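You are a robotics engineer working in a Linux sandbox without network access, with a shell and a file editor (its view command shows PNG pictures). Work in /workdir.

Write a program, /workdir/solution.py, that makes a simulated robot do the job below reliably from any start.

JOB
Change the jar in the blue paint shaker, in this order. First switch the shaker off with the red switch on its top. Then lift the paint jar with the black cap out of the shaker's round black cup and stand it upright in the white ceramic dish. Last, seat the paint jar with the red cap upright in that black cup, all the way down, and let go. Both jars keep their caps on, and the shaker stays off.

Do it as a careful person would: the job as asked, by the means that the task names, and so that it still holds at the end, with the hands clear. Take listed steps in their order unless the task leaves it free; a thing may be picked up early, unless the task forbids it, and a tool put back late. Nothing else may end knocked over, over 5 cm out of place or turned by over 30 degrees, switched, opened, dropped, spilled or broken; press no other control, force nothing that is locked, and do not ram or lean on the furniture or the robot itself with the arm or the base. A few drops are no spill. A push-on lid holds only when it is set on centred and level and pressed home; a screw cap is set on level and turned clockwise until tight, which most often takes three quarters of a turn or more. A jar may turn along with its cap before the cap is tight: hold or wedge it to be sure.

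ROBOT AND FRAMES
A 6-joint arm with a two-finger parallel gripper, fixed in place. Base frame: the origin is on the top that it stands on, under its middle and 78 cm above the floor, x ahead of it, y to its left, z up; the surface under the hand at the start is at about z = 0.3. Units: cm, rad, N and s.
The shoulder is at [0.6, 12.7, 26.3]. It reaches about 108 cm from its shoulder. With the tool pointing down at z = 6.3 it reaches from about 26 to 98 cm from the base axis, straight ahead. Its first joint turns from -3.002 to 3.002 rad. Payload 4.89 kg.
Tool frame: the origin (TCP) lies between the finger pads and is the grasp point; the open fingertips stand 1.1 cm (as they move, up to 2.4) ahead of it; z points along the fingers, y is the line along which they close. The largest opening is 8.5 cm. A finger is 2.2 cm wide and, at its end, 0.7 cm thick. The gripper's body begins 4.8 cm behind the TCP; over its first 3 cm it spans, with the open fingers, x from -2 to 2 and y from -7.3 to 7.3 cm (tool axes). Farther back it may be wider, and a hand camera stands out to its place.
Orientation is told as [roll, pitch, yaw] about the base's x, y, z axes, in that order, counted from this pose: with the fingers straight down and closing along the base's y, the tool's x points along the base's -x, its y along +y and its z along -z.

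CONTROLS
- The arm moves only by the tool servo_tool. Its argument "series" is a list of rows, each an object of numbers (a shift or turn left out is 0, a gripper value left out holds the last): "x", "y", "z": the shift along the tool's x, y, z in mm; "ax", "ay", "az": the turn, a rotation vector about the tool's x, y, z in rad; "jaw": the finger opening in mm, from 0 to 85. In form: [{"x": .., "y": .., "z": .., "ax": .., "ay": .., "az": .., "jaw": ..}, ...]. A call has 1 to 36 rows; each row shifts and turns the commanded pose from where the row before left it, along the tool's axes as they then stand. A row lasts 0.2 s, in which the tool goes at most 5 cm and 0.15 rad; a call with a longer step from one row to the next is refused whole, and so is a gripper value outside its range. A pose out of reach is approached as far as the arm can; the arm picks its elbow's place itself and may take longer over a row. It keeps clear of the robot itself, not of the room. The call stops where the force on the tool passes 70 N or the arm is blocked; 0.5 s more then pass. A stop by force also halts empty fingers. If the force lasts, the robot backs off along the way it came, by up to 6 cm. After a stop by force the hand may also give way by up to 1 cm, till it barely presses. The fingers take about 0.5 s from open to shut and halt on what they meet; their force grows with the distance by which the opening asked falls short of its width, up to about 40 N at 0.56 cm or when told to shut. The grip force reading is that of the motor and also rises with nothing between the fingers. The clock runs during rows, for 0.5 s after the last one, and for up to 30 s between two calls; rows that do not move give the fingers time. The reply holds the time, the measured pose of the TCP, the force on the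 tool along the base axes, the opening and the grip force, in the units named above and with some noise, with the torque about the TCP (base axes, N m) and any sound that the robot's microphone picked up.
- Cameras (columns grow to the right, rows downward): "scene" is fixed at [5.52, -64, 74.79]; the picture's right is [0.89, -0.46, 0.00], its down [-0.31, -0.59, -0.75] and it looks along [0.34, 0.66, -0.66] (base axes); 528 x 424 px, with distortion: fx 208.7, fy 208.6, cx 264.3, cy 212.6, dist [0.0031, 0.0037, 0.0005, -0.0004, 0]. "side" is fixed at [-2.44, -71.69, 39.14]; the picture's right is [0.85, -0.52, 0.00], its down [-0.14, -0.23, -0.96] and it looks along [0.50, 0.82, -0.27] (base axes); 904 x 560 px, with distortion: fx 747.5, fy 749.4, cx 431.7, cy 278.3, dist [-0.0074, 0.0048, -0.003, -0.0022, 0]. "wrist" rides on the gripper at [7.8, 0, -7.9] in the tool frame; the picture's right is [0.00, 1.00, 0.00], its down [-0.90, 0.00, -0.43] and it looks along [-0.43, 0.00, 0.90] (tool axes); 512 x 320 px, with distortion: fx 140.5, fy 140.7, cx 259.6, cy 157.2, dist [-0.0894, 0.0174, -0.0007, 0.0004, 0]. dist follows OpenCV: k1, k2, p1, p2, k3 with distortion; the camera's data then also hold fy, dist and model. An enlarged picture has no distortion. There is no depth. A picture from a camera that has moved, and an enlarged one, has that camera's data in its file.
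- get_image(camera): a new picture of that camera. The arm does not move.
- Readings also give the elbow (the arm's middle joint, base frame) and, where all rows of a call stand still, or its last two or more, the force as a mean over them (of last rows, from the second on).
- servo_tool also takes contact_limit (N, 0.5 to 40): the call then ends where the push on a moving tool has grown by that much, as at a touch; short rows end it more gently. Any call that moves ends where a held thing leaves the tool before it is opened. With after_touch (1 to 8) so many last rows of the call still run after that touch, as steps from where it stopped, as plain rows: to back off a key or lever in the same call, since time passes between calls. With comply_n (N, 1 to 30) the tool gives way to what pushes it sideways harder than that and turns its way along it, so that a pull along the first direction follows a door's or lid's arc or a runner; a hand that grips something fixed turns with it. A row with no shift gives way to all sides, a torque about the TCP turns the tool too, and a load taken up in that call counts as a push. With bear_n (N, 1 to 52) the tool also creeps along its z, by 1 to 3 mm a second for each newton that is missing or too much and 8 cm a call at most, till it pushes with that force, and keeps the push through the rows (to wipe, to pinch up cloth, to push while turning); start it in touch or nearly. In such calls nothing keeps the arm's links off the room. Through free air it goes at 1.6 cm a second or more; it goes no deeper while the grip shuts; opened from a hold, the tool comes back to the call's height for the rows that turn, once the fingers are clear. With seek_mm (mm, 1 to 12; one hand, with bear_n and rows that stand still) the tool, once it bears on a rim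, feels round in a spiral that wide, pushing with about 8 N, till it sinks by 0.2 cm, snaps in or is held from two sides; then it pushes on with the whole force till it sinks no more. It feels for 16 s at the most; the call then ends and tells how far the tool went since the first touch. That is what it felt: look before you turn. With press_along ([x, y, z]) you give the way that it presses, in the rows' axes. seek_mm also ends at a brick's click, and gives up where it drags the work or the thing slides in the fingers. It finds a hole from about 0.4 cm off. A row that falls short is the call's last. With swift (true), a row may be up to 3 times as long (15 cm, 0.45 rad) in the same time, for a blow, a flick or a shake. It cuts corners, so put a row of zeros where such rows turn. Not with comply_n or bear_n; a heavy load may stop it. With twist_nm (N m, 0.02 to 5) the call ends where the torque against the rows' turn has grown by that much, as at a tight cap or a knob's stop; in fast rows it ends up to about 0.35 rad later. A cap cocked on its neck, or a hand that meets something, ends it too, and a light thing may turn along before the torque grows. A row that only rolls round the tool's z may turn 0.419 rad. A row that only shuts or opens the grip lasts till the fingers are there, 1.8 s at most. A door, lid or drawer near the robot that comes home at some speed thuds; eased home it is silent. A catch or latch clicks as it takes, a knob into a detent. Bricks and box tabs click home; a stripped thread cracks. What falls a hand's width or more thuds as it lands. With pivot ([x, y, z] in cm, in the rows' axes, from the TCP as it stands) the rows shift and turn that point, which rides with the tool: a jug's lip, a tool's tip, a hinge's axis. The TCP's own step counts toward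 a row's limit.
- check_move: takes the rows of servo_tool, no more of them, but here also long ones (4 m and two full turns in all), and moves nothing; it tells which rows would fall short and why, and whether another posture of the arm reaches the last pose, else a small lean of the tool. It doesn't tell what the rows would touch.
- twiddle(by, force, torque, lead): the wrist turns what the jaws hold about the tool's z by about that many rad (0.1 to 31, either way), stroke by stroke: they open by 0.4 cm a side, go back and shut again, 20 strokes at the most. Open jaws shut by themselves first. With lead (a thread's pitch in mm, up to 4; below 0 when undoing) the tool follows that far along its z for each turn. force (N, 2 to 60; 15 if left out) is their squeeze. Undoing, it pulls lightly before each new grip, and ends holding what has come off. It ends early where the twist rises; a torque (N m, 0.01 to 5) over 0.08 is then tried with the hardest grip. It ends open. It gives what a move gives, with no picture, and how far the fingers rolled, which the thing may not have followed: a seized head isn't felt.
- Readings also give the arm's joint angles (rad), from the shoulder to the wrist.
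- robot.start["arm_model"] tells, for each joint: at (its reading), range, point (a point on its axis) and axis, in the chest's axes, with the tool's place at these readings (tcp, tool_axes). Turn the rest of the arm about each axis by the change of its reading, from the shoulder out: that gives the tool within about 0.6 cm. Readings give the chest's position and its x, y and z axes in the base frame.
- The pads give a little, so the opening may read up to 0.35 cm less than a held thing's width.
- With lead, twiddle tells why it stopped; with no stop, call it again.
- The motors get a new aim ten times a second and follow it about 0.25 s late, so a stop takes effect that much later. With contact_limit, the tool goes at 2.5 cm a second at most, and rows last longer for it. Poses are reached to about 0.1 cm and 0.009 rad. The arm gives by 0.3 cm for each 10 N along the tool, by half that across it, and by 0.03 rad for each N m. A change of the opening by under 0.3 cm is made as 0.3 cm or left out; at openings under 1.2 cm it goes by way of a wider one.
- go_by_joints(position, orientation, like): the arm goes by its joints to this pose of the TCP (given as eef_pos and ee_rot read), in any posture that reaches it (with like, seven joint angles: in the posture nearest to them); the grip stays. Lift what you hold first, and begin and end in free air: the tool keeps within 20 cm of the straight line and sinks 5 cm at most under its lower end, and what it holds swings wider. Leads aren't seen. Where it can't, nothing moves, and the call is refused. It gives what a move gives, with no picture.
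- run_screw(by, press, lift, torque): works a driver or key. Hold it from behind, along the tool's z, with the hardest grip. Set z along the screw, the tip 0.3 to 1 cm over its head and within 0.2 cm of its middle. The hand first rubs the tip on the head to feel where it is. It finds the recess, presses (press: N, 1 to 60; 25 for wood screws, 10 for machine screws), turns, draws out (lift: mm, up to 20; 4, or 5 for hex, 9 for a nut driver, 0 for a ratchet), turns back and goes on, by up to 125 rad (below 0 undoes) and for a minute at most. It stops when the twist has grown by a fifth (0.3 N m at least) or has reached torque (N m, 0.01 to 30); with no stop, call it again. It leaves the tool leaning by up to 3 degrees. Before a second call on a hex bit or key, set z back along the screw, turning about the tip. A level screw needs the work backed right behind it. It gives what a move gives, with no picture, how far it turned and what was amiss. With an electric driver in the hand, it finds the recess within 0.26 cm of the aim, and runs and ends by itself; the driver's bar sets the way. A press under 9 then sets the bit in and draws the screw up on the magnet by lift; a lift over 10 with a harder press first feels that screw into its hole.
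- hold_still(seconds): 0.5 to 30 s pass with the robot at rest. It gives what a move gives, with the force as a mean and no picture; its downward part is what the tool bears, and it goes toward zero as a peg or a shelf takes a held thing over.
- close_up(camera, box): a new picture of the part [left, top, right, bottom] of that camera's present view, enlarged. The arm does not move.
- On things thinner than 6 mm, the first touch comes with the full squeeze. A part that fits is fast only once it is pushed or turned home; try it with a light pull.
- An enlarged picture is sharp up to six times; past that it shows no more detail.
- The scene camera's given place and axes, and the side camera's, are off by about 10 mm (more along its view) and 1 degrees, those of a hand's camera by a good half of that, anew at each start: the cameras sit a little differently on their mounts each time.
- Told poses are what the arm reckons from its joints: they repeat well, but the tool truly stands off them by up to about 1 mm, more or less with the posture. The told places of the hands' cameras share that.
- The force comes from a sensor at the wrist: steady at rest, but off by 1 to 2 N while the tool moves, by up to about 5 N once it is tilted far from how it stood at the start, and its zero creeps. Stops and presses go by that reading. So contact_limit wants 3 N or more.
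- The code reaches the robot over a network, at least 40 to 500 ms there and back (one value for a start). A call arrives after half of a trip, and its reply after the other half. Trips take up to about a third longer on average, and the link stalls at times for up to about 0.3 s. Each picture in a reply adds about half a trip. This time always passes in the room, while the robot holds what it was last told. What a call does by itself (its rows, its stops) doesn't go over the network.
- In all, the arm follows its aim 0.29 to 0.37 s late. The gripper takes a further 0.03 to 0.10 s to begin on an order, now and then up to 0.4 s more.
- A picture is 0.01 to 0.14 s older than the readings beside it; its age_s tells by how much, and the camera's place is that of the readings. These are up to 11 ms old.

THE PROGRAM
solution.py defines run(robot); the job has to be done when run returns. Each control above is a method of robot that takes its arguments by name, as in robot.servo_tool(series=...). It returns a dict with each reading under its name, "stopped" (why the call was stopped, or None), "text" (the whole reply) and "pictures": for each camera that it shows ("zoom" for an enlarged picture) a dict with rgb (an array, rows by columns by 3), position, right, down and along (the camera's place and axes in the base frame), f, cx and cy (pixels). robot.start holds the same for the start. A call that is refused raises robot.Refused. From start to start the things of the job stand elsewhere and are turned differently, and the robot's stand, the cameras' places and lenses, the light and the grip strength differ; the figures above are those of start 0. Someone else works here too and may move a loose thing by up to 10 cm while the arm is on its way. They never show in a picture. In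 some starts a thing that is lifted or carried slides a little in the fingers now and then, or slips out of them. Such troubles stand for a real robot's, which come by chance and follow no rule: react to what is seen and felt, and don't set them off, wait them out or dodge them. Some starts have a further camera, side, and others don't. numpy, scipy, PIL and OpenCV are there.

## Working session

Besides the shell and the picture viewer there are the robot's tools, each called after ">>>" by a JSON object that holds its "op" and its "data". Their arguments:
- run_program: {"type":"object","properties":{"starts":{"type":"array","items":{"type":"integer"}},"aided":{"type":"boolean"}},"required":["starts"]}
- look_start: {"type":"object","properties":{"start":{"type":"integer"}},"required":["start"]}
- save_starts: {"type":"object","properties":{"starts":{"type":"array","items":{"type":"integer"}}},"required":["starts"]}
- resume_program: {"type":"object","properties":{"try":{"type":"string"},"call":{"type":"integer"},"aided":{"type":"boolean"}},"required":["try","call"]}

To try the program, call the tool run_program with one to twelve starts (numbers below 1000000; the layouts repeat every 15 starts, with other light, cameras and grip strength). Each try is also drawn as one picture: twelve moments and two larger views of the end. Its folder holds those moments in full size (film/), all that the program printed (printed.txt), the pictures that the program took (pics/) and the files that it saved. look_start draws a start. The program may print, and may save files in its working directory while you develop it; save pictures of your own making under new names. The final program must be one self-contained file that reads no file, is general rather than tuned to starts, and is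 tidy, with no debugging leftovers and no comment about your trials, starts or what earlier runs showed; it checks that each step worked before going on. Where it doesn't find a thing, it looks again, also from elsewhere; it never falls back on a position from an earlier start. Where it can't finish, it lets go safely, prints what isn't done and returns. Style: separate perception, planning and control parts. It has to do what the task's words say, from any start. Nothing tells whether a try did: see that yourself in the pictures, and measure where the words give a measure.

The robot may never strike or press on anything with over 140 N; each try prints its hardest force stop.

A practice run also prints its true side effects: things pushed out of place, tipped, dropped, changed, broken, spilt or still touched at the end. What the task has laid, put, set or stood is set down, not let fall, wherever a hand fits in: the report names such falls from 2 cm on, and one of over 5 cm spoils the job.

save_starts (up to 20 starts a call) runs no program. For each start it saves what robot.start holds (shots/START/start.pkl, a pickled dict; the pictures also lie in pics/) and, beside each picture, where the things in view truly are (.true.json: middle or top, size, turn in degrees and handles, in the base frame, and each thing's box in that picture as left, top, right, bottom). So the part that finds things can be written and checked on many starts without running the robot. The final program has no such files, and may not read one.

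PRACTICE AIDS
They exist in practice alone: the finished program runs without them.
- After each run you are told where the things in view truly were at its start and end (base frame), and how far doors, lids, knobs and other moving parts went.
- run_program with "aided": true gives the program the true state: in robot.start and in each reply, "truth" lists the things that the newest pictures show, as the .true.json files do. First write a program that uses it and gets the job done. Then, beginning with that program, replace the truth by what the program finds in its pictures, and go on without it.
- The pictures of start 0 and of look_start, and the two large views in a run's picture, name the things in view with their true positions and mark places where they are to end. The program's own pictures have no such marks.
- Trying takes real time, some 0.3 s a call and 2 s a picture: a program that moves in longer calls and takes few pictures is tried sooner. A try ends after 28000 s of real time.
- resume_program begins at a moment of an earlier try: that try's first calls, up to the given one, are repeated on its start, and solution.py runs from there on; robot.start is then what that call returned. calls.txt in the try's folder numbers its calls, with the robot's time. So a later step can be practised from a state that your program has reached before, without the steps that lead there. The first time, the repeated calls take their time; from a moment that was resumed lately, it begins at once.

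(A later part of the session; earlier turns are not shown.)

```bash
cd /workdir; ls; cat mk.sh; wc -l src/*.py; cat src/a_head.py
```

```text
armm.py
bench.py
cam.py
capcases.py
core.py
ds.py
dv.py
e1.py
e2.py
e3.py
e4.py
e5.py
e6.py
e7.py
e8.py
ed.py
lampfit.py
lsum.sh
mk.sh
mounts.pkl
old
pics
proto.py
proto2.py
runs
shk.pkl
shk_s.pkl
shots
show.py
solution.py
src
src_013
src_016
start0
t1.py
t10.py
t11.py
t12.py
t13.py
t14.py
t15.py
t16.py
t17.py
t18.py
t19.py
t2.py
t20.py
t21.py
t22.py
t23.py
t24.py
t3.py
t30.py
t31.py
t32.py
t33.py
t34.py
t35.py
t36.py
t37.py
t38.py
t39.py
t4.py
t40.py
t41.py
t5.py
t50.py
t51.py
t52.py
t53.py
t54.py
t55.py
t56.py
t57.py
t58.py
t6.py
t7.py
t8.py
t9.py
t_cal.py
t_px.py
tr.py
v
#!/bin/sh
cd /workdir; cat src/a_head.py src/b_see.py src/c_plan.py src/d_act.py > core.py
for x in "$@"; do :; done
cat core.py "$@" > solution.py; python -c "import ast;ast.parse(open('solution.py').read())"; wc -l core.py
  116 src/a_head.py
  452 src/b_see.py
  307 src/c_plan.py
  458 src/d_act.py
   12 src/z_chk.py
   58 src/z_dev.py
   41 src/z_drop.py
   52 src/z_lay.py
 1496 total
"""Changes the jar in the paint shaker.

Switches the shaker off, moves the black-capped jar from its cup to the dish and seats the
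red-capped jar in the cup. Lengths are in cm and angles in rad. The shaker's frame has its
origin on the bench under the cup, its x toward the shaker's back and its z up.
"""
from contextlib import suppress
from functools import partial
from itertools import combinations, islice
from operator import itemgetter

import cv2
import numpy as np
from numpy.linalg import norm
from scipy.ndimage import maximum_filter
from scipy.optimize import least_squares
from scipy.sparse import coo_matrix
from scipy.sparse.csgraph import dijkstra
from scipy.spatial.transform import Rotation

UP = np.array([0.0, 0.0, 1.0])

# Shapes of the things.
HOUSING = np.array([[-7.1, -5.0, 0.0], [3.9, 5.0, 4.8]])
ROCKER = np.array([-5.05, -2.7, 5.3])
CUP_FLOOR, CUP_RIM = 5.6, 7.7
JAR_HEIGHT, JAR_RADIUS, CAP_HEIGHT, CAP_RADIUS = 4.77, 1.75, 1.2, 1.58
JAR_BANDS = ((1.66, 1.43), (1.75, 2.86), (1.78, 4.32))  # radius, and depth under the cap's top
CAP_SHAPE = ((1.6, 0.0), (1.6, CAP_HEIGHT))
GLASS_SHAPE = ((1.45, 1.6), (1.72, 2.1), (1.72, 4.35), (1.45, 4.55))
DISH_FLOOR, DISH_RIM, DISH_RADIUS = 0.4, 2.5, 5.0

# The bench, in the shaker's frame.
WALL_BEHIND_SHAKER = 11.0
OPEN_BENCH = np.array([[-65.0, -30.0, 0.0], [-25.0, 25.0, 0.0]])
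CLEAR_MAT = np.array([[-52.0, -16.0, 0.3], [-31.0, -12.0, 0.3]])
LOW_BOXES = np.array([[[-120.0, -120.0, -3.0], [20.0, 120.0, 0.5]],  # the top itself
                      [[-46.1, -5.6, 0.0], [-35.9, 40.0, 7.7]],  # the model truck
                      [[-17.0, -15.5, 0.0], [-15.0, 18.0, 6.0]],  # its boom
                      [[-18.7, -15.2, 0.0], [-13.3, -9.8, 3.0]],  # the boom's turntable
                      HOUSING])

# The robot: its stand and the post on it in the base frame, how near its wrist may fold to its shoulder, and in
# the tool's frame its camera's rough place and capsules round the hand and a held jar.
STAND = np.array([[-10.5, -21.5, 0.0], [16.0, 12.0, 10.8]])
POST = ((-7.0, -17.8, 12.0), (-7.0, -17.8, 84.0))
FOLD_LIMIT = 15.2
WRIST_CAMERA = np.array([7.8, 0.0, -7.9])
HAND_PARTS = [((3.7, 0, -11.5), (8.5, 0, -9.4), 2.4), ((-5, 0, -8), (-5, 0, -10.5), 2.2),
              ((0, -5.2, -5.5), (0, 5.2, -5.5), 2.2), ((0, -3.2, -1), (0, 3.2, -1), 1.6),
              ((0, 0, 1), (0.9, 0, 4), 1.9)]

# How a jar is held and carried.
GRIP_POINT = np.array([0.0, 0.0, 1.2])
GRIP_BELOW_TOP = 0.8
GRIP_LEAN, LOWEST_LEAN = 0.25, -1.1
CARRY_HEIGHT = 13.7
JAW_OPEN_MM, JAW_WIDE_MM = 54, 76


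class Trouble(Exception):
    """A part of the job did not go as it should."""


def unit(v):
    v = np.asarray(v, float)
    return v / (norm(v, axis=-1, keepdims=True) + 1e-12)


def wrapped(angle):
    return (angle + np.pi) % (2 * np.pi) - np.pi


def at_height(point, z):
    return np.array([point[0], point[1], z], float)


def apart(a, b):
    """The level distance of two points."""
    return np.hypot(a[0] - b[0], a[1] - b[1])


def box_gap(points, box):
    return norm(np.maximum(np.maximum(box[0] - points, points - box[1]), 0), axis=-1)


def lattice(low, high, counts):
    return np.stack(np.meshgrid(*map(np.linspace, low, high, counts)), -1).reshape(-1, len(low))


def ring(radius, start=0.0, end=2 * np.pi, count=60):
    """Points of a level arc about the origin."""
    turn = start + (end - start) * (np.arange(count) + 0.5) / count
    return radius * np.stack([np.cos(turn), np.sin(turn), 0 * turn], -1)


class Frame:
    """Where a thing is, and how it is turned about the plumb line."""

    def __init__(self, origin, yaw=0.0):
        self.origin, self.yaw = np.array(origin, float), yaw
        self.axes = Rotation.from_euler("z", yaw).as_matrix()

    def to_base(self, points):
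        return self.origin + np.asarray(points, float) @ self.axes.T

    def from_base(self, points):
        return (points - self.origin) @ self.axes


class LooseJar:
    """A jar in any way of resting: its foot is tilted out of plumb toward the heading yaw."""

    def __init__(self, middle, top_to_foot):
        self.middle, self.top_to_foot = middle, top_to_foot
        self.tilt, self.yaw = np.arccos(-top_to_foot[2]), np.arctan2(top_to_foot[1], top_to_foot[0])
```

```bash
cd /workdir; cat src/b_see.py
```

```text
# ---------------------------------------------------------------- perception

class View:
    """A picture with the geometry of its camera; mount is a correction in the camera's own axes."""

    def __init__(self, picture, mount=(0.0,) * 6):
        self.rgb = np.ascontiguousarray(picture["rgb"])
        self.size = np.array(self.rgb.shape[1::-1])
        told = np.array([picture["right"], picture["down"], picture["along"]], float).T
        self.place = picture["position"] + told @ mount[:3]
        self.axes = told @ Rotation.from_rotvec(mount[3:]).as_matrix()
        self.focal = np.array([picture["f"], picture.get("fy", picture["f"])])
        self.middle = np.array([picture["cx"], picture["cy"]]) - 0.5
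        self.dist = np.array(picture.get("dist", np.zeros(5)), float)

    def project(self, points):
        local = (points - self.place) @ self.axes
        x, y = np.moveaxis(local[..., :2] / np.maximum(local[..., 2:], 1e-3), -1, 0)
        if self.dist.any():
            k1, k2, p1, p2, k3 = self.dist
            rr = np.minimum(x * x + y * y, 9.0)
            radial = 1 + rr * (k1 + rr * (k2 + rr * k3))
            x, y = (x * radial + 2 * p1 * x * y + p2 * (rr + 2 * x * x),
                    y * radial + p1 * (rr + 2 * y * y) + 2 * p2 * x * y)
        return np.clip(np.stack([x, y], -1) * self.focal + self.middle, -9999, 9999)

    def sees(self, points, margin=0):
        pixels = self.project(points)
        return ((pixels >= margin) & (pixels <= self.size - 1 - margin)).all(-1)

    def sample(self, image, points):
        """The image's values where a list or a table of points falls."""
        pixels = self.project(points).astype(np.float32)
        values = cv2.remap(image, pixels.reshape(len(pixels), -1, 2), None, cv2.INTER_LINEAR)
        return values.reshape(pixels.shape[:-1] + image.shape[2:])

    def log_colour(self, blur):
        return np.log(cv2.GaussianBlur(self.rgb.astype(np.float32), (0, 0), blur) + 10)

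    def facing(self, point):
        """Axes at a point: level and toward the camera, across that, and up."""
        toward = unit(at_height(self.place - point, 0) + [1e-6, 0, 0])
        return np.c_[toward, np.cross(UP, toward), UP]

    def silhouette(self, points, count):
        """Points spread evenly along the outline of a convex body, given points of its surface."""
        pixels = self.project(points)
        hull = cv2.convexHull(pixels.astype(np.float32), returnPoints=False)[:, 0]
        hull = np.r_[hull, hull[0]]
        run = np.r_[0, np.cumsum(norm(np.diff(pixels[hull], axis=0), axis=1))]
        even = np.linspace(0, run[-1], count, endpoint=False)
        return np.array([np.interp(even, run, column) for column in points[hull].T]).T


class Edges:
    """Tells how well outlines follow the colour steps in a view."""

    def __init__(self, view, blur):
        self.view, self.reach, self.image = view, 1.2 * blur, view.log_colour(blur)

    def score(self, outlines):
        """A value from 0 to 1 for each case; an outline is a table of points with a row for each case."""
        return np.concatenate([self._steps(outline) for outline in outlines], axis=1).mean(1)

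    def _steps(self, outline):
        pixels = self.view.project(outline)
        along = np.gradient(pixels, axis=1)
        across = self.reach * along[..., ::-1] * [1, -1] / (norm(along, axis=-1, keepdims=True) + 1e-9)
        a, b = (cv2.remap(self.image, (pixels + side * across).astype(np.float32), None, cv2.INTER_LINEAR,
                          borderMode=cv2.BORDER_REPLICATE) for side in (1, -1))
        step = norm(a - b, axis=-1)
        return step / (step + 0.2) * ((pixels > 0) & (pixels < self.view.size - 1)).all(-1)


class Grain:
    """Tells how well the edges in a view run along an outline; edges that cross it count against it."""

    def __init__(self, view, blur):
        image = view.log_colour(blur)
        slope = 2.4 * blur * (np.gradient(image, axis=1) + 1j * np.gradient(image, axis=0))
        size = norm(slope, axis=-1)
        field = (slope ** 2).sum(-1) / (size * (size + 0.2) + 1e-9)
        self.view, self.field = view, np.dstack([field.real, field.imag]).astype(np.float32)

    def score(self, outline, tangents):
        across = -(tangents @ [1, 1j]) ** 2
        return (self.view.sample(self.field, outline) * np.c_[across.real, across.imag]).sum(-1).mean(-1)


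def best_of(score, rows):
    values = np.concatenate([score(part) for part in np.array_split(rows, len(rows) // 4000 + 1)])
    return rows[np.argmax(values)], values.max()


def climb(score, guess, span, counts=9, rounds=5):
    """The best parameters near a guess and their score, by ever finer grids; score takes rows of them."""
    best, span = np.array(guess, float), np.array(span, float)
    for _ in range(rounds):
        counts = np.where(span > 0, counts, 1)
        best, value = best_of(score, lattice(best - span, best + span, counts))
        span, counts = span * 2.2 / np.maximum(counts - 1, 1), 5
    return best, value


def tints(view):
    """For each pixel, how much it looks like each of the job's colours."""
    def ramp(values, low, high):
        return np.clip((values - low) / (high - low), 0, 1).astype(np.float32)

    r, g, b = np.moveaxis(view.log_colour(0.7), -1, 0)
    return {"blue": ramp(b - r, -0.05, 0.15) * ramp(b - g, 0.45, 0.3),
            "red": ramp(r - g, 0.4, 0.65) * ramp(g - b, 0.85, 0.6),
            "reddish": ramp(r - g, 0.27, 0.45) * ramp(g - b, 0.85, 0.6),
            "black": ramp(np.maximum(r, b) - np.percentile(r, 80), -0.45, -0.7) * ramp(r - g, 0.85, 0.6)}


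def level_grid(middle, half, pitch):
    """A square table of points in the level plane through middle."""
    ticks = np.arange(-half, half + pitch / 2, pitch)
    x, y = np.meshgrid(ticks, ticks)
    return np.stack([x, y, 0 * x], -1) + middle


def peaks(values, grid, least, count):
    """The places of the highest local maxima, best first."""
    found = (values == maximum_filter(values, 11)) & (values > least)
    return grid[found][np.argsort(-values[found])[:count]]


def correlate(values, kernel):
    return cv2.filter2D(values.astype(np.float32), -1, kernel.astype(np.float32), borderType=cv2.BORDER_CONSTANT)


def standing_out(view, tint, grid):
    """For each point of a level grid, how much more tinted than its surroundings a disc of four cells' radius is."""
    plan, seen = view.sample(tint, grid), view.sees(grid)
    reach = norm(level_grid(0, 7, 1), axis=-1)
    inner, outer = (correlate(plan * seen, mask) / np.maximum(correlate(seen, mask), 0.6 * mask.sum())
                    for mask in (reach <= 3.6, (reach > 5) & (reach <= 7)))
    return inner - outer


def blobs(view, tint, radius, middle, half, count):
    """Places on middle's level where a tinted disc of about this radius stands out."""
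    grid = level_grid(middle, half, radius / 4)
    return peaks(standing_out(view, tint, grid), grid, 0.2, count)


def shared_blobs(views, colour, near):
    """Places at any height where all views show a tinted blob of a jar's size; plain and near ones first."""
    grids = np.array([level_grid(at_height(near, z), 35, JAR_RADIUS / 4) for z in np.arange(1.8, 11, 1.4)])
    tinted = [tints(view)[colour] for view in views]
    votes = np.min([[standing_out(view, tint, grid) for grid in grids] for view, tint in zip(views, tinted)], axis=0)
    return peaks(votes / (1 + norm((grids - near)[..., :2], axis=-1) / 25), grids, 0.15, 4)


def circles(view, radius, middle, half, count):
    """Places on middle's level round which edges follow a circle of this radius."""
    grid = level_grid(middle, half, radius / 12)
    plan = np.log(cv2.GaussianBlur(view.sample(view.rgb, grid).astype(np.float32), (0, 0), 1.0) + 10)
    slope = np.gradient(plan, axis=1) + 1j * np.gradient(plan, axis=0)
    field = (slope ** 2).sum(-1) / ((abs(slope) ** 2).sum(-1) + 0.05 ** 2) * view.sees(grid, 3)
    spoke = level_grid(0, 14, 1) @ [1, 1j, 0]
    band = np.clip(1.5 - abs(abs(spoke) - 12), 0, 1)
    kernel = np.exp(2j * np.angle(spoke)) * band / band.sum()
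    return peaks(correlate(field.real, kernel.real) + correlate(field.imag, kernel.imag), grid, 0.35, count)


def placed(points, rows):
    """Points of a thing's own frame in the base frame, once for each row of (x, y, yaw)."""
    flat = (points[:, 0] + 1j * points[:, 1]) * np.exp(1j * rows[:, 2:3]) + rows[:, :1] + 1j * rows[:, 1:2]
    return np.stack([flat.real, flat.imag, np.broadcast_to(points[:, 2], flat.shape)], -1)


def shared_specks(first, second, grid):
    """Rays, each in its camera's axes, to specks that both views show near the grid's level."""
    def texture(view):
        grey = np.log(view.sample(view.rgb, grid).astype(np.float32).mean(2) + 10)
        band = cv2.GaussianBlur(grey, (0, 0), 1.2) - cv2.GaussianBlur(grey, (0, 0), 8)
        return (128 + 120 * np.tanh(5 * band)).astype(np.uint8)

    def flow(source, target, cells):
        return cv2.calcOpticalFlowPyrLK(source, target, cells, None, winSize=(21, 21), maxLevel=4)[0]

    a, b = texture(first), texture(second)
    shared = (first.sees(grid, 15) & second.sees(grid, 15)).astype(np.uint8)
    corners = cv2.goodFeaturesToTrack(a, 250, 0.03, 10, mask=shared, blockSize=7)
    if corners is None:
        return np.zeros((2, 0, 3))
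    found = flow(a, b, corners)
    good = norm(flow(b, a, found) - corners, axis=2)[:, 0] < 0.5
    steps = np.array([grid[0, 1], grid[1, 0]]) - grid[0, 0]
    return [(grid[0, 0] + cells[good, 0] @ steps - view.place) @ view.axes
            for view, cells in ((first, corners), (second, found))]


def fit_mount(pictures, spot):
    """How the wrist camera sits off its told place, from views of one spot; None if they disagree."""
    grid, mount = level_grid(spot, 18, 0.07), np.zeros(6)
    pairs = list(combinations(range(len(pictures)), 2))

    def misses(trial, specks):
        views = [View(picture, trial) for picture in pictures]
        gaps = [unit(np.cross(a @ views[i].axes.T, b @ views[j].axes.T)) @ (views[i].place - views[j].place)
                for (i, j), (a, b) in zip(pairs, specks)]
        return np.concatenate(gaps + [trial / [30, 30, 30, 0.6, 0.6, 0.6]])

    for _ in range(3):
        specks = [shared_specks(View(pictures[i], mount), View(pictures[j], mount), grid) for i, j in pairs]
        fit = least_squares(misses, mount, args=(specks,), loss="cauchy", f_scale=0.03,
                            x_scale=[1, 1, 1, 0.03, 0.03, 0.03])
        mount = fit.x
    return mount if np.sum(abs(fit.fun) < 0.05) > max(60, 0.4 * len(fit.fun)) else None


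def fit_shaker(view, guess, yaws):
    """The shaker's frame in a close-up, and how far its blue top, red rocker and black cup agree with it."""
    tint = tints(view)
    tint["black"] *= 1 - tint["blue"]
    top = lattice((-6.2, -4.2, 4.7), (3.0, 4.2, 4.7), (7, 7, 1))
    parts = {"blue": top[(norm(top[:, :2], axis=1) > 2.9) & (norm(top - ROCKER, axis=1) > 1.6)],
             "reddish": ROCKER + lattice((-0.6, -0.4, 0), (0.6, 0.4, 0), (3, 2, 1)),
             "black": ring(1.9, count=10) + 6.5 * UP}

    def shares(rows):
        return np.array([view.sample(tint[name], placed(points, rows)).mean(1) for name, points in parts.items()])

    cases = lattice((-5, -5, yaws[0]), (5, 5, yaws[1]), (21, 21, 49)) + at_height(guess, 0)
    best = best_of(lambda rows: [2, 1, 1] @ shares(rows), cases)[0]
    ball = np.vstack([ring(0.7 * np.cos(a), count=16) + 0.7 * np.sin(a) * UP for a in np.linspace(-1.5, 1.5, 9)])
    housing = (lattice(HOUSING[0] + 0.7, HOUSING[1] - 0.7, (2, 2, 2))[:, None] + ball).reshape(-1, 3)
    rocker = ROCKER + lattice((-1.0, -0.62, -0.5), (1.0, 0.62, 0.1), (2, 2, 2))
    for blur, span in ((3.0, (0.9, 0.9, 0.15)), (1.3, (0.25, 0.25, 0.04))):
        edges, frame = Edges(view, blur), Frame(at_height(best, 0), best[2])
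        outlines = [frame.from_base(view.silhouette(frame.to_base(body), count))
                    for body, count in ((housing, 80), (rocker, 20))]
        best = climb(lambda rows: edges.score([placed(line, rows) for line in outlines]), best, span, rounds=4)[0]
    return Frame(at_height(best, 0), best[2]), shares(best[None]).prod()


def fit_cup(view, guess):
    """The middle of the cup's mouth, from the near sides of its rim and its foot; None if they don't show."""
    axes, edges = view.facing(guess), Edges(view, 1.2)
    arcs = [(ring(radius, -half, half, count) + z * UP) @ axes.T for radius, z, half, count in
            ((2.33, CUP_RIM, 1.9, 40), (1.95, CUP_RIM, 1.5, 30), (2.33, 5.33, 1.3, 30))]
    best, fit = climb(lambda rows: edges.score([arc + rows[:, None] for arc in arcs]),
                      at_height(guess, 0), (0.7, 0.7, 0), 29)
    return at_height(best, CUP_RIM) if fit > 0.3 else None


def cap_skin(view, top):
    """Points about a cap's top: on its near wall, and on the top itself, which glare may pale."""
    wall = np.vstack([ring(CAP_RADIUS, -0.9, 0.9, 10) - drop * UP for drop in (0.4, 0.8)])
    return np.vstack([wall @ view.facing(top).T, ring(1.2, count=14)])


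def fit_cap(view, colour, guess, aside, rise):
    """The middle of a level cap's top within aside of the guess's ray and rise of its height, or None."""
    axes = view.facing(guess)
    axes[:, 2] = (view.place - guess) / (view.place - guess)[2]
    rim, skin, tint = ring(CAP_RADIUS), cap_skin(view, guess), tints(view)[colour]

    def score(edges, rows):
        tops = (guess + rows @ axes.T)[:, None]
        return edges.score([tops + rim]) + 0.3 * view.sample(tint, tops + skin).mean(1)

    coarse, fine = Edges(view, 2.2), Edges(view, 1.2)
    span = np.array([aside, aside, rise])
    best = climb(partial(score, coarse), np.zeros(3), span, 2 * (span / [0.2, 0.2, 0.6]).astype(int) + 3, 2)[0]
    top = guess + axes @ climb(partial(score, fine), best, (0.15, 0.15, 0.5), 7)[0]
    on, inside, outside = fine.score([top + np.array([1, 0.85, 1.15])[:, None, None] * rim])
    return top if on - (inside + outside) / 2 > 0.2 and view.sample(tint, top + skin).mean() > 0.53 else None


def jar_outline(view, middle, top_to_foot, pitch):
    """Points that show of a jar's outline, its tangents in the picture there, and points on the cap's near side."""
    across = unit(np.cross(top_to_foot, view.place - middle) + 1e-6)
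    axes = np.array([np.cross(across, top_to_foot), across, top_to_foot])

    def skin(shape, *arc):
        return middle + np.vstack([ring(radius, *arc) + (drop - JAR_HEIGHT / 2) * UP for radius, drop in shape]) @ axes

    near, far = (view.silhouette(skin(shape, 0, 2 * np.pi, 36), int(girth / pitch))
                 for shape, girth in ((CAP_SHAPE, 11), (GLASS_SHAPE, 13)))
    if top_to_foot @ (view.place - middle) > 0:
        near, far = far, near
    cover = view.project(near).astype(np.float32)
    shows = [True] * len(near) + [cv2.pointPolygonTest(cover, tuple(p), False) < 0 for p in view.project(far)]
    tangents = np.vstack([unit(np.roll(p, -1, 0) - np.roll(p, 1, 0)) for p in map(view.project, (near, far))])
    return np.vstack([near, far])[shows], tangents[shows], skin(((1.5, 0.3), (1.5, 0.9)), -1, 1, 4)


def fit_loose_jar(views, colour, guess):
    """A jar in any way of resting near a guess, from close-ups taken from several sides; or None."""
    coarse, fine = ([Grain(view, max(1.0, blur * view.focal[0] / norm(view.place - guess))) for view in views]
                    for blur in (0.16, 0.06))
    tinted = [tints(view)[colour] for view in views]

    def best_shift(grains, pitch, middle, axis, shifts):
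        score = np.where(middle[2] + shifts[:, 2] < 1.5 + 0.7 * abs(axis[2]), -9.0, 0.0)  # sunk into the bench
        for grain, tint in zip(grains, tinted):
            outline, tangents, skin = jar_outline(grain.view, middle, axis, pitch)
            score += grain.score(outline + shifts[:, None], tangents)
            score += 0.3 * grain.view.sample(tint, skin + shifts[:, None]).mean(1)
        return score.max() / len(views), middle + shifts[np.argmax(score)], axis

    def refined(fit):
        for grains, step in ((coarse, 0.2), (coarse, 0.2), (coarse, 0.1), (fine, 0.1), (fine, 0.1), (fine, 0.05)):
            shifts = step * lattice((-1.5,) * 3, (1.5,) * 3, (5, 5, 5))
            fit = max((best_shift(grains, 0.25, fit[1], unit(fit[2] + step * way), shifts)
                       for way in np.vstack([np.zeros(3), np.eye(3), -np.eye(3)])), key=itemgetter(0))
        return fit

    shifts = lattice((-2.4, -2.4, -3.0), (2.4, 2.4, 1.8), (15, 15, 11))
    axes = np.vstack([ring(np.sin(tilt), count=round(16 * np.sin(tilt)) or 1) - np.cos(tilt) * UP
                      for tilt in np.linspace(0, np.pi, 9)])
    rough = sorted((best_shift(coarse, 0.7, guess, axis, shifts) for axis in axes), key=itemgetter(0))
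    score, middle, axis = max(map(refined, rough[-8:]), key=itemgetter(0))
    _log('SCORE %.3f' % score, len(views), [v.n for v in views], colour, middle.round(2).tolist(), axis.round(2).tolist(), guess.round(2).tolist())
    return LooseJar(middle, axis) if score > 0.57 else None


def fit_held_jar(view, guess, hinge):
    """The middle of a gripped jar's top and the jar's axis; it can tip only about the level hinge."""
    axes = np.c_[np.cross(hinge, UP), hinge, UP]
    to_near_side = view.facing(guess).T @ axes
    outlines = [ring(CAP_RADIUS, count=48)] + [(ring(radius, -1.2, 1.2, 20) - drop * UP) @ to_near_side
                                               for radius, drop in JAR_BANDS]

    def score(edges, rows):
        tipped = Rotation.from_rotvec(rows[:, 3:] * [0, -1, 0]).as_matrix()
        fit = edges.score([guess + (line @ tipped + rows[:, None, :3]) @ axes.T for line in outlines])
        return fit - 0.15 * abs(rows[:, 3])

    coarse, fine = Edges(view, 2.5), Edges(view, 1.2)
    rough = [climb(partial(score, coarse), (0, 0, -0.7, 0), span, (9, 5, 15, 9), 2)[0]
             for span in ((0.6, 0.3, 1.4, 0), (0.8, 0.3, 1.4, 0.4))]
    fits = [climb(partial(score, fine), row, (0.25, 0.1, 0.25, 0.05), 7, 4) for row in rough]
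    best = max(fits, key=lambda fit: fit[1])[0]
    return guess + axes @ best[:3], Rotation.from_rotvec(best[3] * hinge).apply(UP)


def fit_slide(view, top):
    """How far a cap whose top was at that place has since slid down in the fingers."""
    edges, rim = Edges(view, 1.5), ring(CAP_RADIUS)
    return top[2] - climb(lambda rows: edges.score([rows[:, None] + rim]), top - 0.8 * UP, (0.1, 0.1, 1.2), (3, 3, 25))[0][2]


def fit_rim(view, guess, half_arc, span):
    """The middle of the dish's floor, if the part of its rim toward the camera shows; else None."""
    edges, arc = Edges(view, 1.5), ring(DISH_RADIUS, -half_arc, half_arc) @ view.facing(guess).T
    best, fit = climb(lambda rows: edges.score([rows[:, None] + arc]), at_height(guess, DISH_RIM), (span, span, 0), 15)
    return at_height(best, DISH_FLOOR) if fit > 0.62 else None


def fit_dish(view, guess):
    """The middle of the dish's floor in a close-up, if a white bowl of its size is there; else None."""
    colour = view.log_colour(1.0)
    for middle in circles(view, DISH_RADIUS, at_height(guess, DISH_RIM), 9, 2):
        r, g, b = np.percentile(view.sample(colour, np.vstack([ring(3.2), ring(4.0)]) + middle - UP), 65, axis=0)
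        around = np.median(view.sample(colour, ring(7.5) + at_height(middle, 0))[:, 2])
        if -0.5 < b - r < 0.15 and abs(r - g) < 0.22 and b > around + 0.05:
            return fit_rim(view, middle, np.pi, 0.5)
    return None


class Eyes:
    """Takes pictures and finds the job's things in them; a finder yields what it finds, likeliest first."""

    def __init__(self, robot, arm):
        self.robot, self.arm = robot, arm
        self.cameras = sorted(robot.start["pictures"], key=lambda name: name != "wrist")
        self.mounts = {camera: np.zeros(6) for camera in self.cameras}
        wrist = View(robot.start["pictures"]["wrist"])
        self.wrist_in_tool = arm.in_tool(wrist.place), arm.axes.T @ wrist.axes

    def look(self, camera="wrist"):
        return View(self.robot.get_image(camera=camera)["pictures"][camera], self.mounts[camera])

    def enlarged(self, point, half, camera="wrist"):
        """An enlarged picture that shows the room for about half cm above and below a point."""
        picture = dict(self.robot.start["pictures"][camera])
        if camera == "wrist":
            place, axes = self.wrist_in_tool
            picture["position"] = self.arm.in_base(place)
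            picture["right"], picture["down"], picture["along"] = (self.arm.axes @ axes).T
        view = View(picture, self.mounts[camera])
        share = 2.2 * half * view.focal[1] / norm(point - view.place) / view.size[1]
        reach = np.clip(share, 1 / 6, 1) * view.size / 2
        middle = np.clip(view.project(point), reach, view.size - reach)
        box = [int(round(side)) for side in np.r_[middle - reach, middle + reach]]
        return self.robot.close_up(camera=camera, box=box)["pictures"]["zoom"]

    def close_up(self, point, half, camera="wrist"):
        return View(self.enlarged(point, half, camera), self.mounts[camera])

    @staticmethod
    def _area(near, z):
        """Middle and half width of the level square to search: round a thing's last place, or all within reach."""
        return (z * UP, 100) if near is None else (at_height(near.origin, z), 22)

    def weighed_shakers(self, camera, near=None):
        """The shaker's frame, with a weight for how sure its place is."""
        view = self.look(camera)
        yaws = (-np.pi, np.pi) if near is None else (near.yaw - 1, near.yaw + 1)
        for place in blobs(view, tints(view)["blue"], 5.5, *self._area(near, 4), count=4):
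            frame, fit = fit_shaker(self.close_up(place + UP, 9, camera), place, yaws)
            if fit > 0.2:
                sight = view.place - place
                yield frame, (fit * sight[2] / (sight @ sight)) ** 2

    def shakers(self, camera, near=None):
        return (frame for frame, _ in self.weighed_shakers(camera, near))

    def cup(self, shaker):
        return fit_cup(self.close_up(shaker.to_base(7 * UP), 4.5), shaker.to_base(CUP_RIM * UP))

    def dishes(self, camera, near=None):
        for place in circles(self.look(camera), DISH_RADIUS, *self._area(near, DISH_RIM), count=3):
            middle = fit_dish(self.close_up(place, 10, camera), place)
            if middle is not None:
                yield Frame(middle)

    def cap(self, colour, guess):
        """The top of a standing jar that is expected close under the hand."""
        return fit_cap(self.close_up(guess - UP, 4.5), colour, guess, 1.0, 1.2)

    def jars(self, colour, camera, near=None):
        """Standing jars, each as a frame at the middle of its top."""
        top = None if near is None else self.cap(colour, near.origin)
        if top is not None:
            yield Frame(top)
        view = self.look(camera)
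        for z in (JAR_HEIGHT, CUP_FLOOR + JAR_HEIGHT):
            for place in blobs(view, tints(view)[colour], JAR_RADIUS, *self._area(near, z), count=3):
                top = fit_cap(self.close_up(place, 5, camera), colour, place, 2.0, 0 if near is None else 2.8)
                if top is not None:
                    yield Frame(top)

    def held_jar(self, colour):
        """The foot and the axis of the jar in the fingers."""
        guess = self.arm.in_base(GRIP_POINT) + GRIP_BELOW_TOP * UP
        view = self.close_up(guess - 2.5 * UP, 4.5)
        top, axis = fit_held_jar(view, guess, unit(at_height(self.arm.axes[:, 1], 0)))
        if view.sample(tints(view)[colour], top + cap_skin(view, top)).mean() < 0.3:
            return None
        return top - JAR_HEIGHT * axis, axis

    def slide(self, top):
        return fit_slide(self.close_up(top - UP, 4.5), top)
```

```bash
cd /workdir; cat src/c_plan.py
```

```text
# ---------------------------------------------------------------- planning

def tool_axes(yaw, lean):
    """The tool's axes when its fingers lean from plumb toward the heading yaw."""
    yaw, lean = np.broadcast_arrays(yaw, lean)
    ahead = np.stack([np.cos(yaw), np.sin(yaw), 0 * yaw], -1)
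    y = np.cross(UP, ahead)
    z = np.sin(lean)[..., None] * ahead - np.cos(lean)[..., None] * UP
    return np.stack([np.cross(y, z), y, z], -1)


class Pose:
    """A place of the TCP, with the hand's heading and its lean away from plumb."""

    def __init__(self, place, yaw, lean=0.0):
        self.place, self.yaw, self.lean = np.array(place, float), yaw, lean

    @classmethod
    def gripping(cls, point, yaw, lean, in_tool=GRIP_POINT):
        """The pose that brings a point given in the tool's frame to a point of the room."""
        return cls(point - tool_axes(yaw, lean) @ in_tool, yaw, lean)

    @property
    def axes(self):
        return tool_axes(self.yaw, self.lean)

    def shifted(self, by):
        return Pose(self.place + by, self.yaw, self.lean)

    def carrying(self):
        """The same pose at carrying height."""
        return Pose.gripping(at_height(self.place + self.axes @ GRIP_POINT, CARRY_HEIGHT), self.yaw, self.lean)

    def row(self):
        return np.r_[self.place, self.yaw, self.lean]


def beads(corners, radius, gap=3.0):
    """Spheres (x, y, z, radius) strung along a line of corners."""
    corners = np.array(corners, float)
    runs = [np.linspace(a, b, int(norm(b - a) / gap) + 1, endpoint=False)
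            for a, b in zip(corners, corners[1:])]
    middles = np.vstack(runs + [corners[-1:]])
    return np.c_[middles, np.full(len(middles), radius)]


def bench_obstacles():
    """What stands or hangs above carrying height at the bench, as spheres in the shaker's frame."""
    mouth, axis = np.array([-21.5, 8.0, 52.5]), unit([0.40, -0.17, 0.90])
    a = unit(np.cross(axis, [0, 1, 0]))
    turn = np.linspace(0, 2 * np.pi, 13)[:, None]
    rim = mouth + 1.4 * axis + 4.5 * (np.cos(turn) * a + np.sin(turn) * np.cross(axis, a))
    lamp = [beads(rim, 1.9), beads([mouth + 4 * axis], 5.2), beads([mouth + 8 * axis, mouth + 11 * axis], 2.8),
            beads([(-15.5, 5.5, 62), (4.4, -24.3, 47.4), (4, -25, 5)], 1.8, 4.0)]
    lens = [(-45.7, 55), (-45.7, 43.1), (-44.7, 40.8), (-42.4, 39.8),
            (-37.2, 39.8), (-34.9, 40.8), (-33.9, 43.1), (-33.9, 55)]
    magnifier = [beads([(x, y, 47.4) for x, y in lens], 1.6), beads([(-49.4, 45.5, 47.4), (-49.4, 52, 47.4)], 0.7),
                 beads([(-29.4, 48.8, 48.5), (1, 59, 55)], 2.5, 4.0)]
    pots = [beads([(-26, -25, 6), (-14, -25, 6), (-10, -25, 11)], 3.6, 6.0)]
    truck_cab = [beads([(-41, 35, 5.5)], 5.5)]
    plugs = [beads([(9.5, y, 15)], 2.8) for y in (-11, 13)]
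    return np.vstack(lamp + magnifier + pots + truck_cab + plugs)


class Planner:
    """Keeps the links and the hand off the bench's obstacles, the wall and the robot's own stand."""

    def __init__(self, start, shaker):
        model = start["arm_model"]
        joint = np.array(model["point"]) + start["chest position"]
        side = np.array(model["axis"][1])
        across = lambda v: norm(v - (v @ side) * side)
        self.shoulder = joint[0]
        self.offsets = [(joint[i] - joint[0]) @ side for i in (1, 4, 5)]
        self.upper, self.fore = across(joint[3] - joint[1]), across(joint[4] - joint[3])
        self.link = abs((joint[6] - joint[5]) @ model["axis"][5])
        self.hand = norm(np.array(model["tcp"]) - model["point"][6]) + abs(joint[5][2] - joint[6][2])
        self.roll_range = model["range"][6]
        self.shunned = []
        self.anchor(shaker)

    def anchor(self, shaker):
        self.shaker = shaker
        bench = bench_obstacles()
        self.spheres = np.vstack([np.c_[shaker.to_base(bench[:, :3]), bench[:, 3]], beads(POST, 2.8, 4.0)])

    def bearing(self, place):
        return np.arctan2(place[1] - self.shoulder[1], place[0] - self.shoulder[0])

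    def _links(self, rows):
        """Capsules of arm and hand at each pose, and whether the joints reach it."""
        axes = tool_axes(rows[:, 3], rows[:, 4])
        at = lambda *p: rows[:, :3] + axes @ np.array(p, float)
        out_upper, out_fore, out_wrist = self.offsets
        wrist = at(0, 0, -self.hand)
        rel = wrist - self.shoulder
        radius = np.hypot(rel[:, 0], rel[:, 1])
        swing = np.arctan2(rel[:, 1], rel[:, 0]) - np.arcsin(out_wrist / np.maximum(radius, out_wrist))
        ahead = np.c_[np.cos(swing), np.sin(swing), 0 * swing]
        side = np.cross(UP, ahead)
        link = unit(np.cross(axes[:, :, 2], side))
        knee = wrist - self.link * link
        far, high = ((knee - self.shoulder) * ahead).sum(1), knee[:, 2] - self.shoulder[2]
        span = np.hypot(far, high)
        cosine = (self.upper ** 2 + span ** 2 - self.fore ** 2) / (2 * self.upper * span)
        rise = (np.arctan2(high, far) + np.arccos(np.clip(cosine, -1, 1)))[:, None]
        elbow = self.shoulder + self.upper * (np.cos(rise) * ahead + np.sin(rise) * UP)
        arm = [(self.shoulder + out_upper * side, elbow + out_upper * side, 5.0),
               (elbow + (out_upper + 1) * side, elbow + (out_fore + 2) * side, 5.5),
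               (elbow + out_fore * side, knee + (out_fore - out_wrist) * side, 3.8),
               (knee + (out_fore - out_wrist - 2) * side, knee, 4.0),
               (knee - link, wrist + link, 4.0)]
        hand = [(at(0, 0, -self.hand - 2), at(0, 0, -7), 4.0)] + [(at(*a), at(*b), r) for a, b, r in HAND_PARTS]
        roll = swing - rows[:, 3]
        reached = (radius > 20) & (span < self.upper + self.fore - 3) \
            & (roll > self.roll_range[0] + 0.3) & (roll < self.roll_range[1] - 0.3)
        return arm, hand, reached

    def clearance(self, rows, slack=0.0):
        """Per pose the least gap of the robot to the obstacles (shrunk by slack), the wall, its stand and itself."""
        rows = np.atleast_2d(rows)
        arm, hand, reached = self._links(rows)
        middles, radii = self.spheres[:, :3], self.spheres[:, 3] - slack
        gaps = norm(arm[3][0] - self.shoulder, axis=1) - FOLD_LIMIT
        for a, b, radius in arm + hand:
            v = b - a
            vv = (v * v).sum(1)[:, None]
            wv = v @ middles.T - (a * v).sum(1)[:, None]
            ww = (middles ** 2).sum(1) - 2 * a @ middles.T + (a * a).sum(1)[:, None]
            t = np.clip(wv / vv, 0, 1)
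            gap = np.sqrt(np.maximum(ww - 2 * t * wv + t * t * vv, 0)) - radii
            gaps = np.minimum(gaps, gap.min(1) - radius)
        for a, b, radius in hand:
            for point in (a, (a + b) / 2, b):
                body = np.hypot(*(point - self.shoulder)[:, :2].T) - 9.0
                wall = WALL_BEHIND_SHAKER - self.shaker.from_base(point)[:, 0]
                gaps = np.minimum(gaps, np.min([box_gap(point, STAND), body, wall], axis=0) - radius)
        return np.where(reached, gaps, -9.0)

    def has_room(self, pose):
        return self.clearance(pose.row(), slack=2.5)[0] > -0.3

    def is_tight(self, poses):
        return self.clearance([pose.row() for pose in poses]).min() < 0

    def _toll(self, rows):
        return 1 + 60 * np.exp(-np.clip(self.clearance(rows), -6, None) / 1.5)

    def _low_toll(self, poses, tops=()):
        """The toll of poses near the bench, where the low things on it and jars with these tops count as well."""
        rows = np.array([pose.row() for pose in poses])
        arm, hand, _ = self._links(rows)
        jars = [self.shaker.from_base(top) + [[-1.5, -1.5, -JAR_HEIGHT], [1.5, 1.5, 0]] for top in tops]
        gaps = [box_gap(self.shaker.from_base(np.linspace(a, b, 5)), box).min(0) - radius
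                for a, b, radius in arm[3:] + hand[:-1] for box in [*LOW_BOXES, *jars]]
        return self._toll(rows) + 10 * np.exp(-np.min(gaps, axis=0) / 0.7)

    def shun(self, pose):
        """Has later poses at this place headed another way, if there is room for that."""
        self.shunned.append(pose)

    def _dislike(self, poses):
        """For each pose, how many shunned ones stood about there with their fingers closing the same way."""
        rows = np.array([pose.row() for pose in poses])
        return sum((apart(rows.T, shunned.place) < 5) * np.exp(-(np.sin(rows[:, 3] - shunned.yaw) / 0.45) ** 2)
                   for shunned in self.shunned)

    def hover_pose(self, top):
        """A pose at carrying height, headed so that there is room all the way down to a cap's top at that place."""
        turns = np.radians(np.arange(-150, 151, 10))
        grips = [Pose.gripping(top - GRIP_BELOW_TOP * UP, yaw, GRIP_LEAN) for yaw in self.bearing(top) + turns]
        hovers = [grip.carrying() for grip in grips]
        return hovers[np.argmin(2 * turns ** 2 + self._low_toll(grips) + self._low_toll(hovers) + 8 * self._dislike(grips))]

    def views_round(self, point):
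        """Three poses at carrying height whose wrist cameras see a point from places far apart; none if room is lacking."""
        yaw = self.hover_pose(at_height(point, CARRY_HEIGHT)).yaw
        poses = [Pose.gripping(Frame(point, yaw + turn).to_base((ahead, aside, 0)), yaw + turn, GRIP_LEAN).carrying()
                 for turn, ahead, aside in lattice((-1.2, -2, -3), (1.2, 4, 3), (7, 3, 3))]
        room = self.clearance([pose.row() for pose in poses]) - 3 * self._dislike(poses)
        least = np.clip(np.sort(room)[-8], 1.0, 2.5)
        cameras = {pose: pose.place + pose.axes @ WRIST_CAMERA for pose, gap in zip(poses, room) if gap >= least}
        trio = max(combinations(cameras, 3), default=(),
                   key=lambda three: min(apart(cameras[a], cameras[b]) for a, b in combinations(three, 2)))
        return sorted(trio, key=lambda pose: pose.yaw)

    def toppled_grip(self, jar, dish, other):
        """How to take a toppled jar: pose, opening, and how far off its foot is if this grip can right it, else None.

        Righting takes a hand that is headed toward the foot. Where the bench, the dish or the
        other jar leaves no room for that, any grip will do to fetch the jar out.
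        """
        to_foot = JAR_HEIGHT - CAP_HEIGHT / 2 if jar.tilt < 2.2 else JAR_HEIGHT / 2
        in_dish, on_cup = apart(jar.middle, dish) < DISH_RADIUS, apart(jar.middle, self.shaker.origin) < 4
        turns, leans = lattice((-2.8, 0), (2.8, 0.36), (57, 4)).T
        yaws = self.bearing(jar.middle) + turns
        askew = abs(np.sin(yaws - jar.yaw)) * np.sin(jar.tilt)
        end_to_end = askew > 0.4
        rights = (abs(wrapped(yaws - jar.yaw)) * np.sin(jar.tilt) < 0.4) & ~in_dish
        points = jar.middle + rights[:, None] * (JAR_HEIGHT / 2 - to_foot) * jar.top_to_foot
        points[:, 2] = np.maximum(points[:, 2], CUP_RIM + 1.6 if on_cup else 2.0)
        poses = [Pose.gripping(*way) for way in zip(points, yaws, leans)]
        awkward = 100 * np.where(end_to_end, 0.16 + in_dish + np.cos(yaws - jar.yaw) ** 2, askew ** 2) - 16 * rights
        best = np.argmin(self._low_toll(poses, [other]) + awkward - 8 * leans + 40 * self._dislike(poses))
        return poses[best], JAW_WIDE_MM if end_to_end[best] else JAW_OPEN_MM, to_foot if rights[best] else None

    def laying_pose(self, lean, tilt, to_foot, dish, other):
        """The pose that sets a toppled jar, taken at this lean, down on the clear mat.

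        It ends on its foot where the grip and the turn allow, and else on its side.
        """
        grip = (0, 0, JAR_RADIUS)
        if to_foot:
            upright = lean - tilt
            lean = max(upright, LOWEST_LEAN) if upright > LOWEST_LEAN - 0.6 else max(upright + np.pi / 2, -0.8)
            sine, cosine = np.sin(lean - upright), abs(np.cos(lean - upright))
            grip = ((JAR_HEIGHT / 2 - to_foot) * sine, 0, to_foot * cosine + JAR_RADIUS * sine)
        ways = [(spot, turn) for spot in self.shaker.to_base(lattice(*CLEAR_MAT, (6, 2, 1)))
                for turn in np.radians(np.arange(-120, 121, 10))]
        poses = [Pose.gripping(Frame(spot, self.bearing(spot) + turn).to_base(grip), self.bearing(spot) + turn, lean)
                 for spot, turn in ways]
        awkward = [turn ** 2 + 30 * max(0, 12 - apart(spot, dish), 9 - apart(spot, other)) for spot, turn in ways]
        return poses[np.argmin(self._low_toll(poses, [other]) + awkward + 8 * self._dislike(poses))]

    def _plumb_pose(self, shaker, place):
        bearing = self.bearing(shaker.origin)
        return Pose(shaker.to_base(place), bearing + wrapped(shaker.yaw - bearing))

    def switch_view(self, shaker):
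        """A pose beside the shaker from which the wrist camera sees all of its top."""
        return self._plumb_pose(shaker, (-1.5, -6.5, 15.5))

    def switch_pose(self, shaker, z=14.0):
        """A plumb pose whose shut fingertips are over the rocker's front end, which bears the O."""
        return self._plumb_pose(shaker, at_height(ROCKER - [1.5, 0, 0], z))

    def lookouts(self, count=3):
        """For a few roomy spots over the open bench, poses that view the spot from different sides."""
        def poses(spot):
            return [Pose(spot + z * UP, self.bearing(spot) + turn, lean)
                    for turn, lean, z in ((-0.8, 0, 24), (0, 0.45, 18), (0.8, 0, 24), (0, -0.2, 17))]

        spots = self.shaker.to_base(lattice(*OPEN_BENCH, (9, 12, 1)))
        toll = np.array([self._toll(np.array([pose.row() for pose in poses(spot)])).max() for spot in spots])
        cost = toll + 0.03 * norm(spots - spots.mean(0), axis=1) + 0.03 * abs(norm(spots[:, :2], axis=1) - 55)
        chosen = []
        for i in np.argsort(cost):
            if toll[i] < 8 and all(apart(spots[i], other) > 15 for other in chosen):
                chosen.append(spots[i])
        return [poses(spot) for spot in chosen[:count]]

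    def _short_route(self, a, b):
        """Poses for a short way, which bows out where there is no room to turn on the spot."""
        t = np.linspace(0, 1, 13)[1:, None]
        straight = (1 - t) * a.row() + t * b.row()
        if self.clearance(straight).min() > 0:
            return [b]
        bows = lattice((-6, -6, 0, 0, -0.3), (6, 6, 0, 0, 0.3), (5, 5, 1, 1, 3))
        ways = straight + np.sin(np.pi * t) * bows[:, None]
        cost = self._toll(ways.reshape(-1, 5)).reshape(len(bows), -1).mean(1) + norm(bows * [1, 1, 1, 1, 10], axis=1)
        return [Pose(row[:3], *row[3:]) for row in ways[np.argmin(cost)]]

    def route(self, a, b, step=2.0):
        """Poses from a to b, never lower than both, that trade length against room."""
        def posed(places):
            da, db = norm(places - a.place, axis=1), norm(places - b.place, axis=1)
            t = (da / (da + db + 1e-9))[:, None]
            return np.c_[places, (1 - t) * a.row()[3:] + t * b.row()[3:]]

        def cost(p, q):
            n = int(norm(q - p)) + 2
            return self._toll(posed(np.linspace(p, q, 2 * n + 1)[1::2])).mean() * norm(q - p)

        if norm(b.place - a.place) < 3 * step:
            return self._short_route(a, b)
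        low = np.minimum(a.place, b.place) - [14, 14, 0]
        high = np.maximum(a.place, b.place) + [14, 14, 3]
        ticks = [a.place[i] + step * np.arange(np.ceil((low[i] - a.place[i]) / step),
                                               np.floor((high[i] - a.place[i]) / step) + 1) for i in range(3)]
        grid = np.stack(np.meshgrid(*ticks, indexing="ij"), -1)
        cell = np.arange(grid[..., 0].size).reshape(grid.shape[:3])
        grid = grid.reshape(-1, 3)
        toll = self._toll(posed(grid))
        edges = []
        for move in np.array(list(np.ndindex(3, 3, 3))[14:]) - 1:
            i, j = (cell[tuple(slice(max(0, -k), n - max(0, k)) for k, n in zip(way, cell.shape))].ravel()
                    for way in (move, -move))
            edges.append((norm(move) * (toll[i] + toll[j]), i, j))
        weight, i, j = map(np.concatenate, zip(*edges))
        here, goal = (int(np.argmin(norm(grid - p.place, axis=1))) for p in (a, b))
        graph = coo_matrix((weight, (i, j)), shape=(len(grid),) * 2).tocsr()
        toward = dijkstra(graph, directed=False, indices=goal, return_predecessors=True)[1]
        places = [a.place]
        while here != goal:
            here = toward[here]
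            places.append(grid[here])
        places[-1] = b.place
        spent = np.r_[0, np.cumsum([cost(p, q) for p, q in zip(places, places[1:])])]
        corners, i = [a.place], 0
        while i < len(places) - 1:
            i = next(j for j in range(len(places) - 1, i, -1)
                     if cost(places[i], places[j]) <= 1.02 * (spent[j] - spent[i]) + 1e-6)
            corners.append(places[i])
        dense = np.vstack([np.linspace(p, q, int(norm(q - p) / step) + 2)[1:] for p, q in zip(corners, corners[1:])])
        return [Pose(row[:3], *row[3:]) for row in posed(dense)]
```

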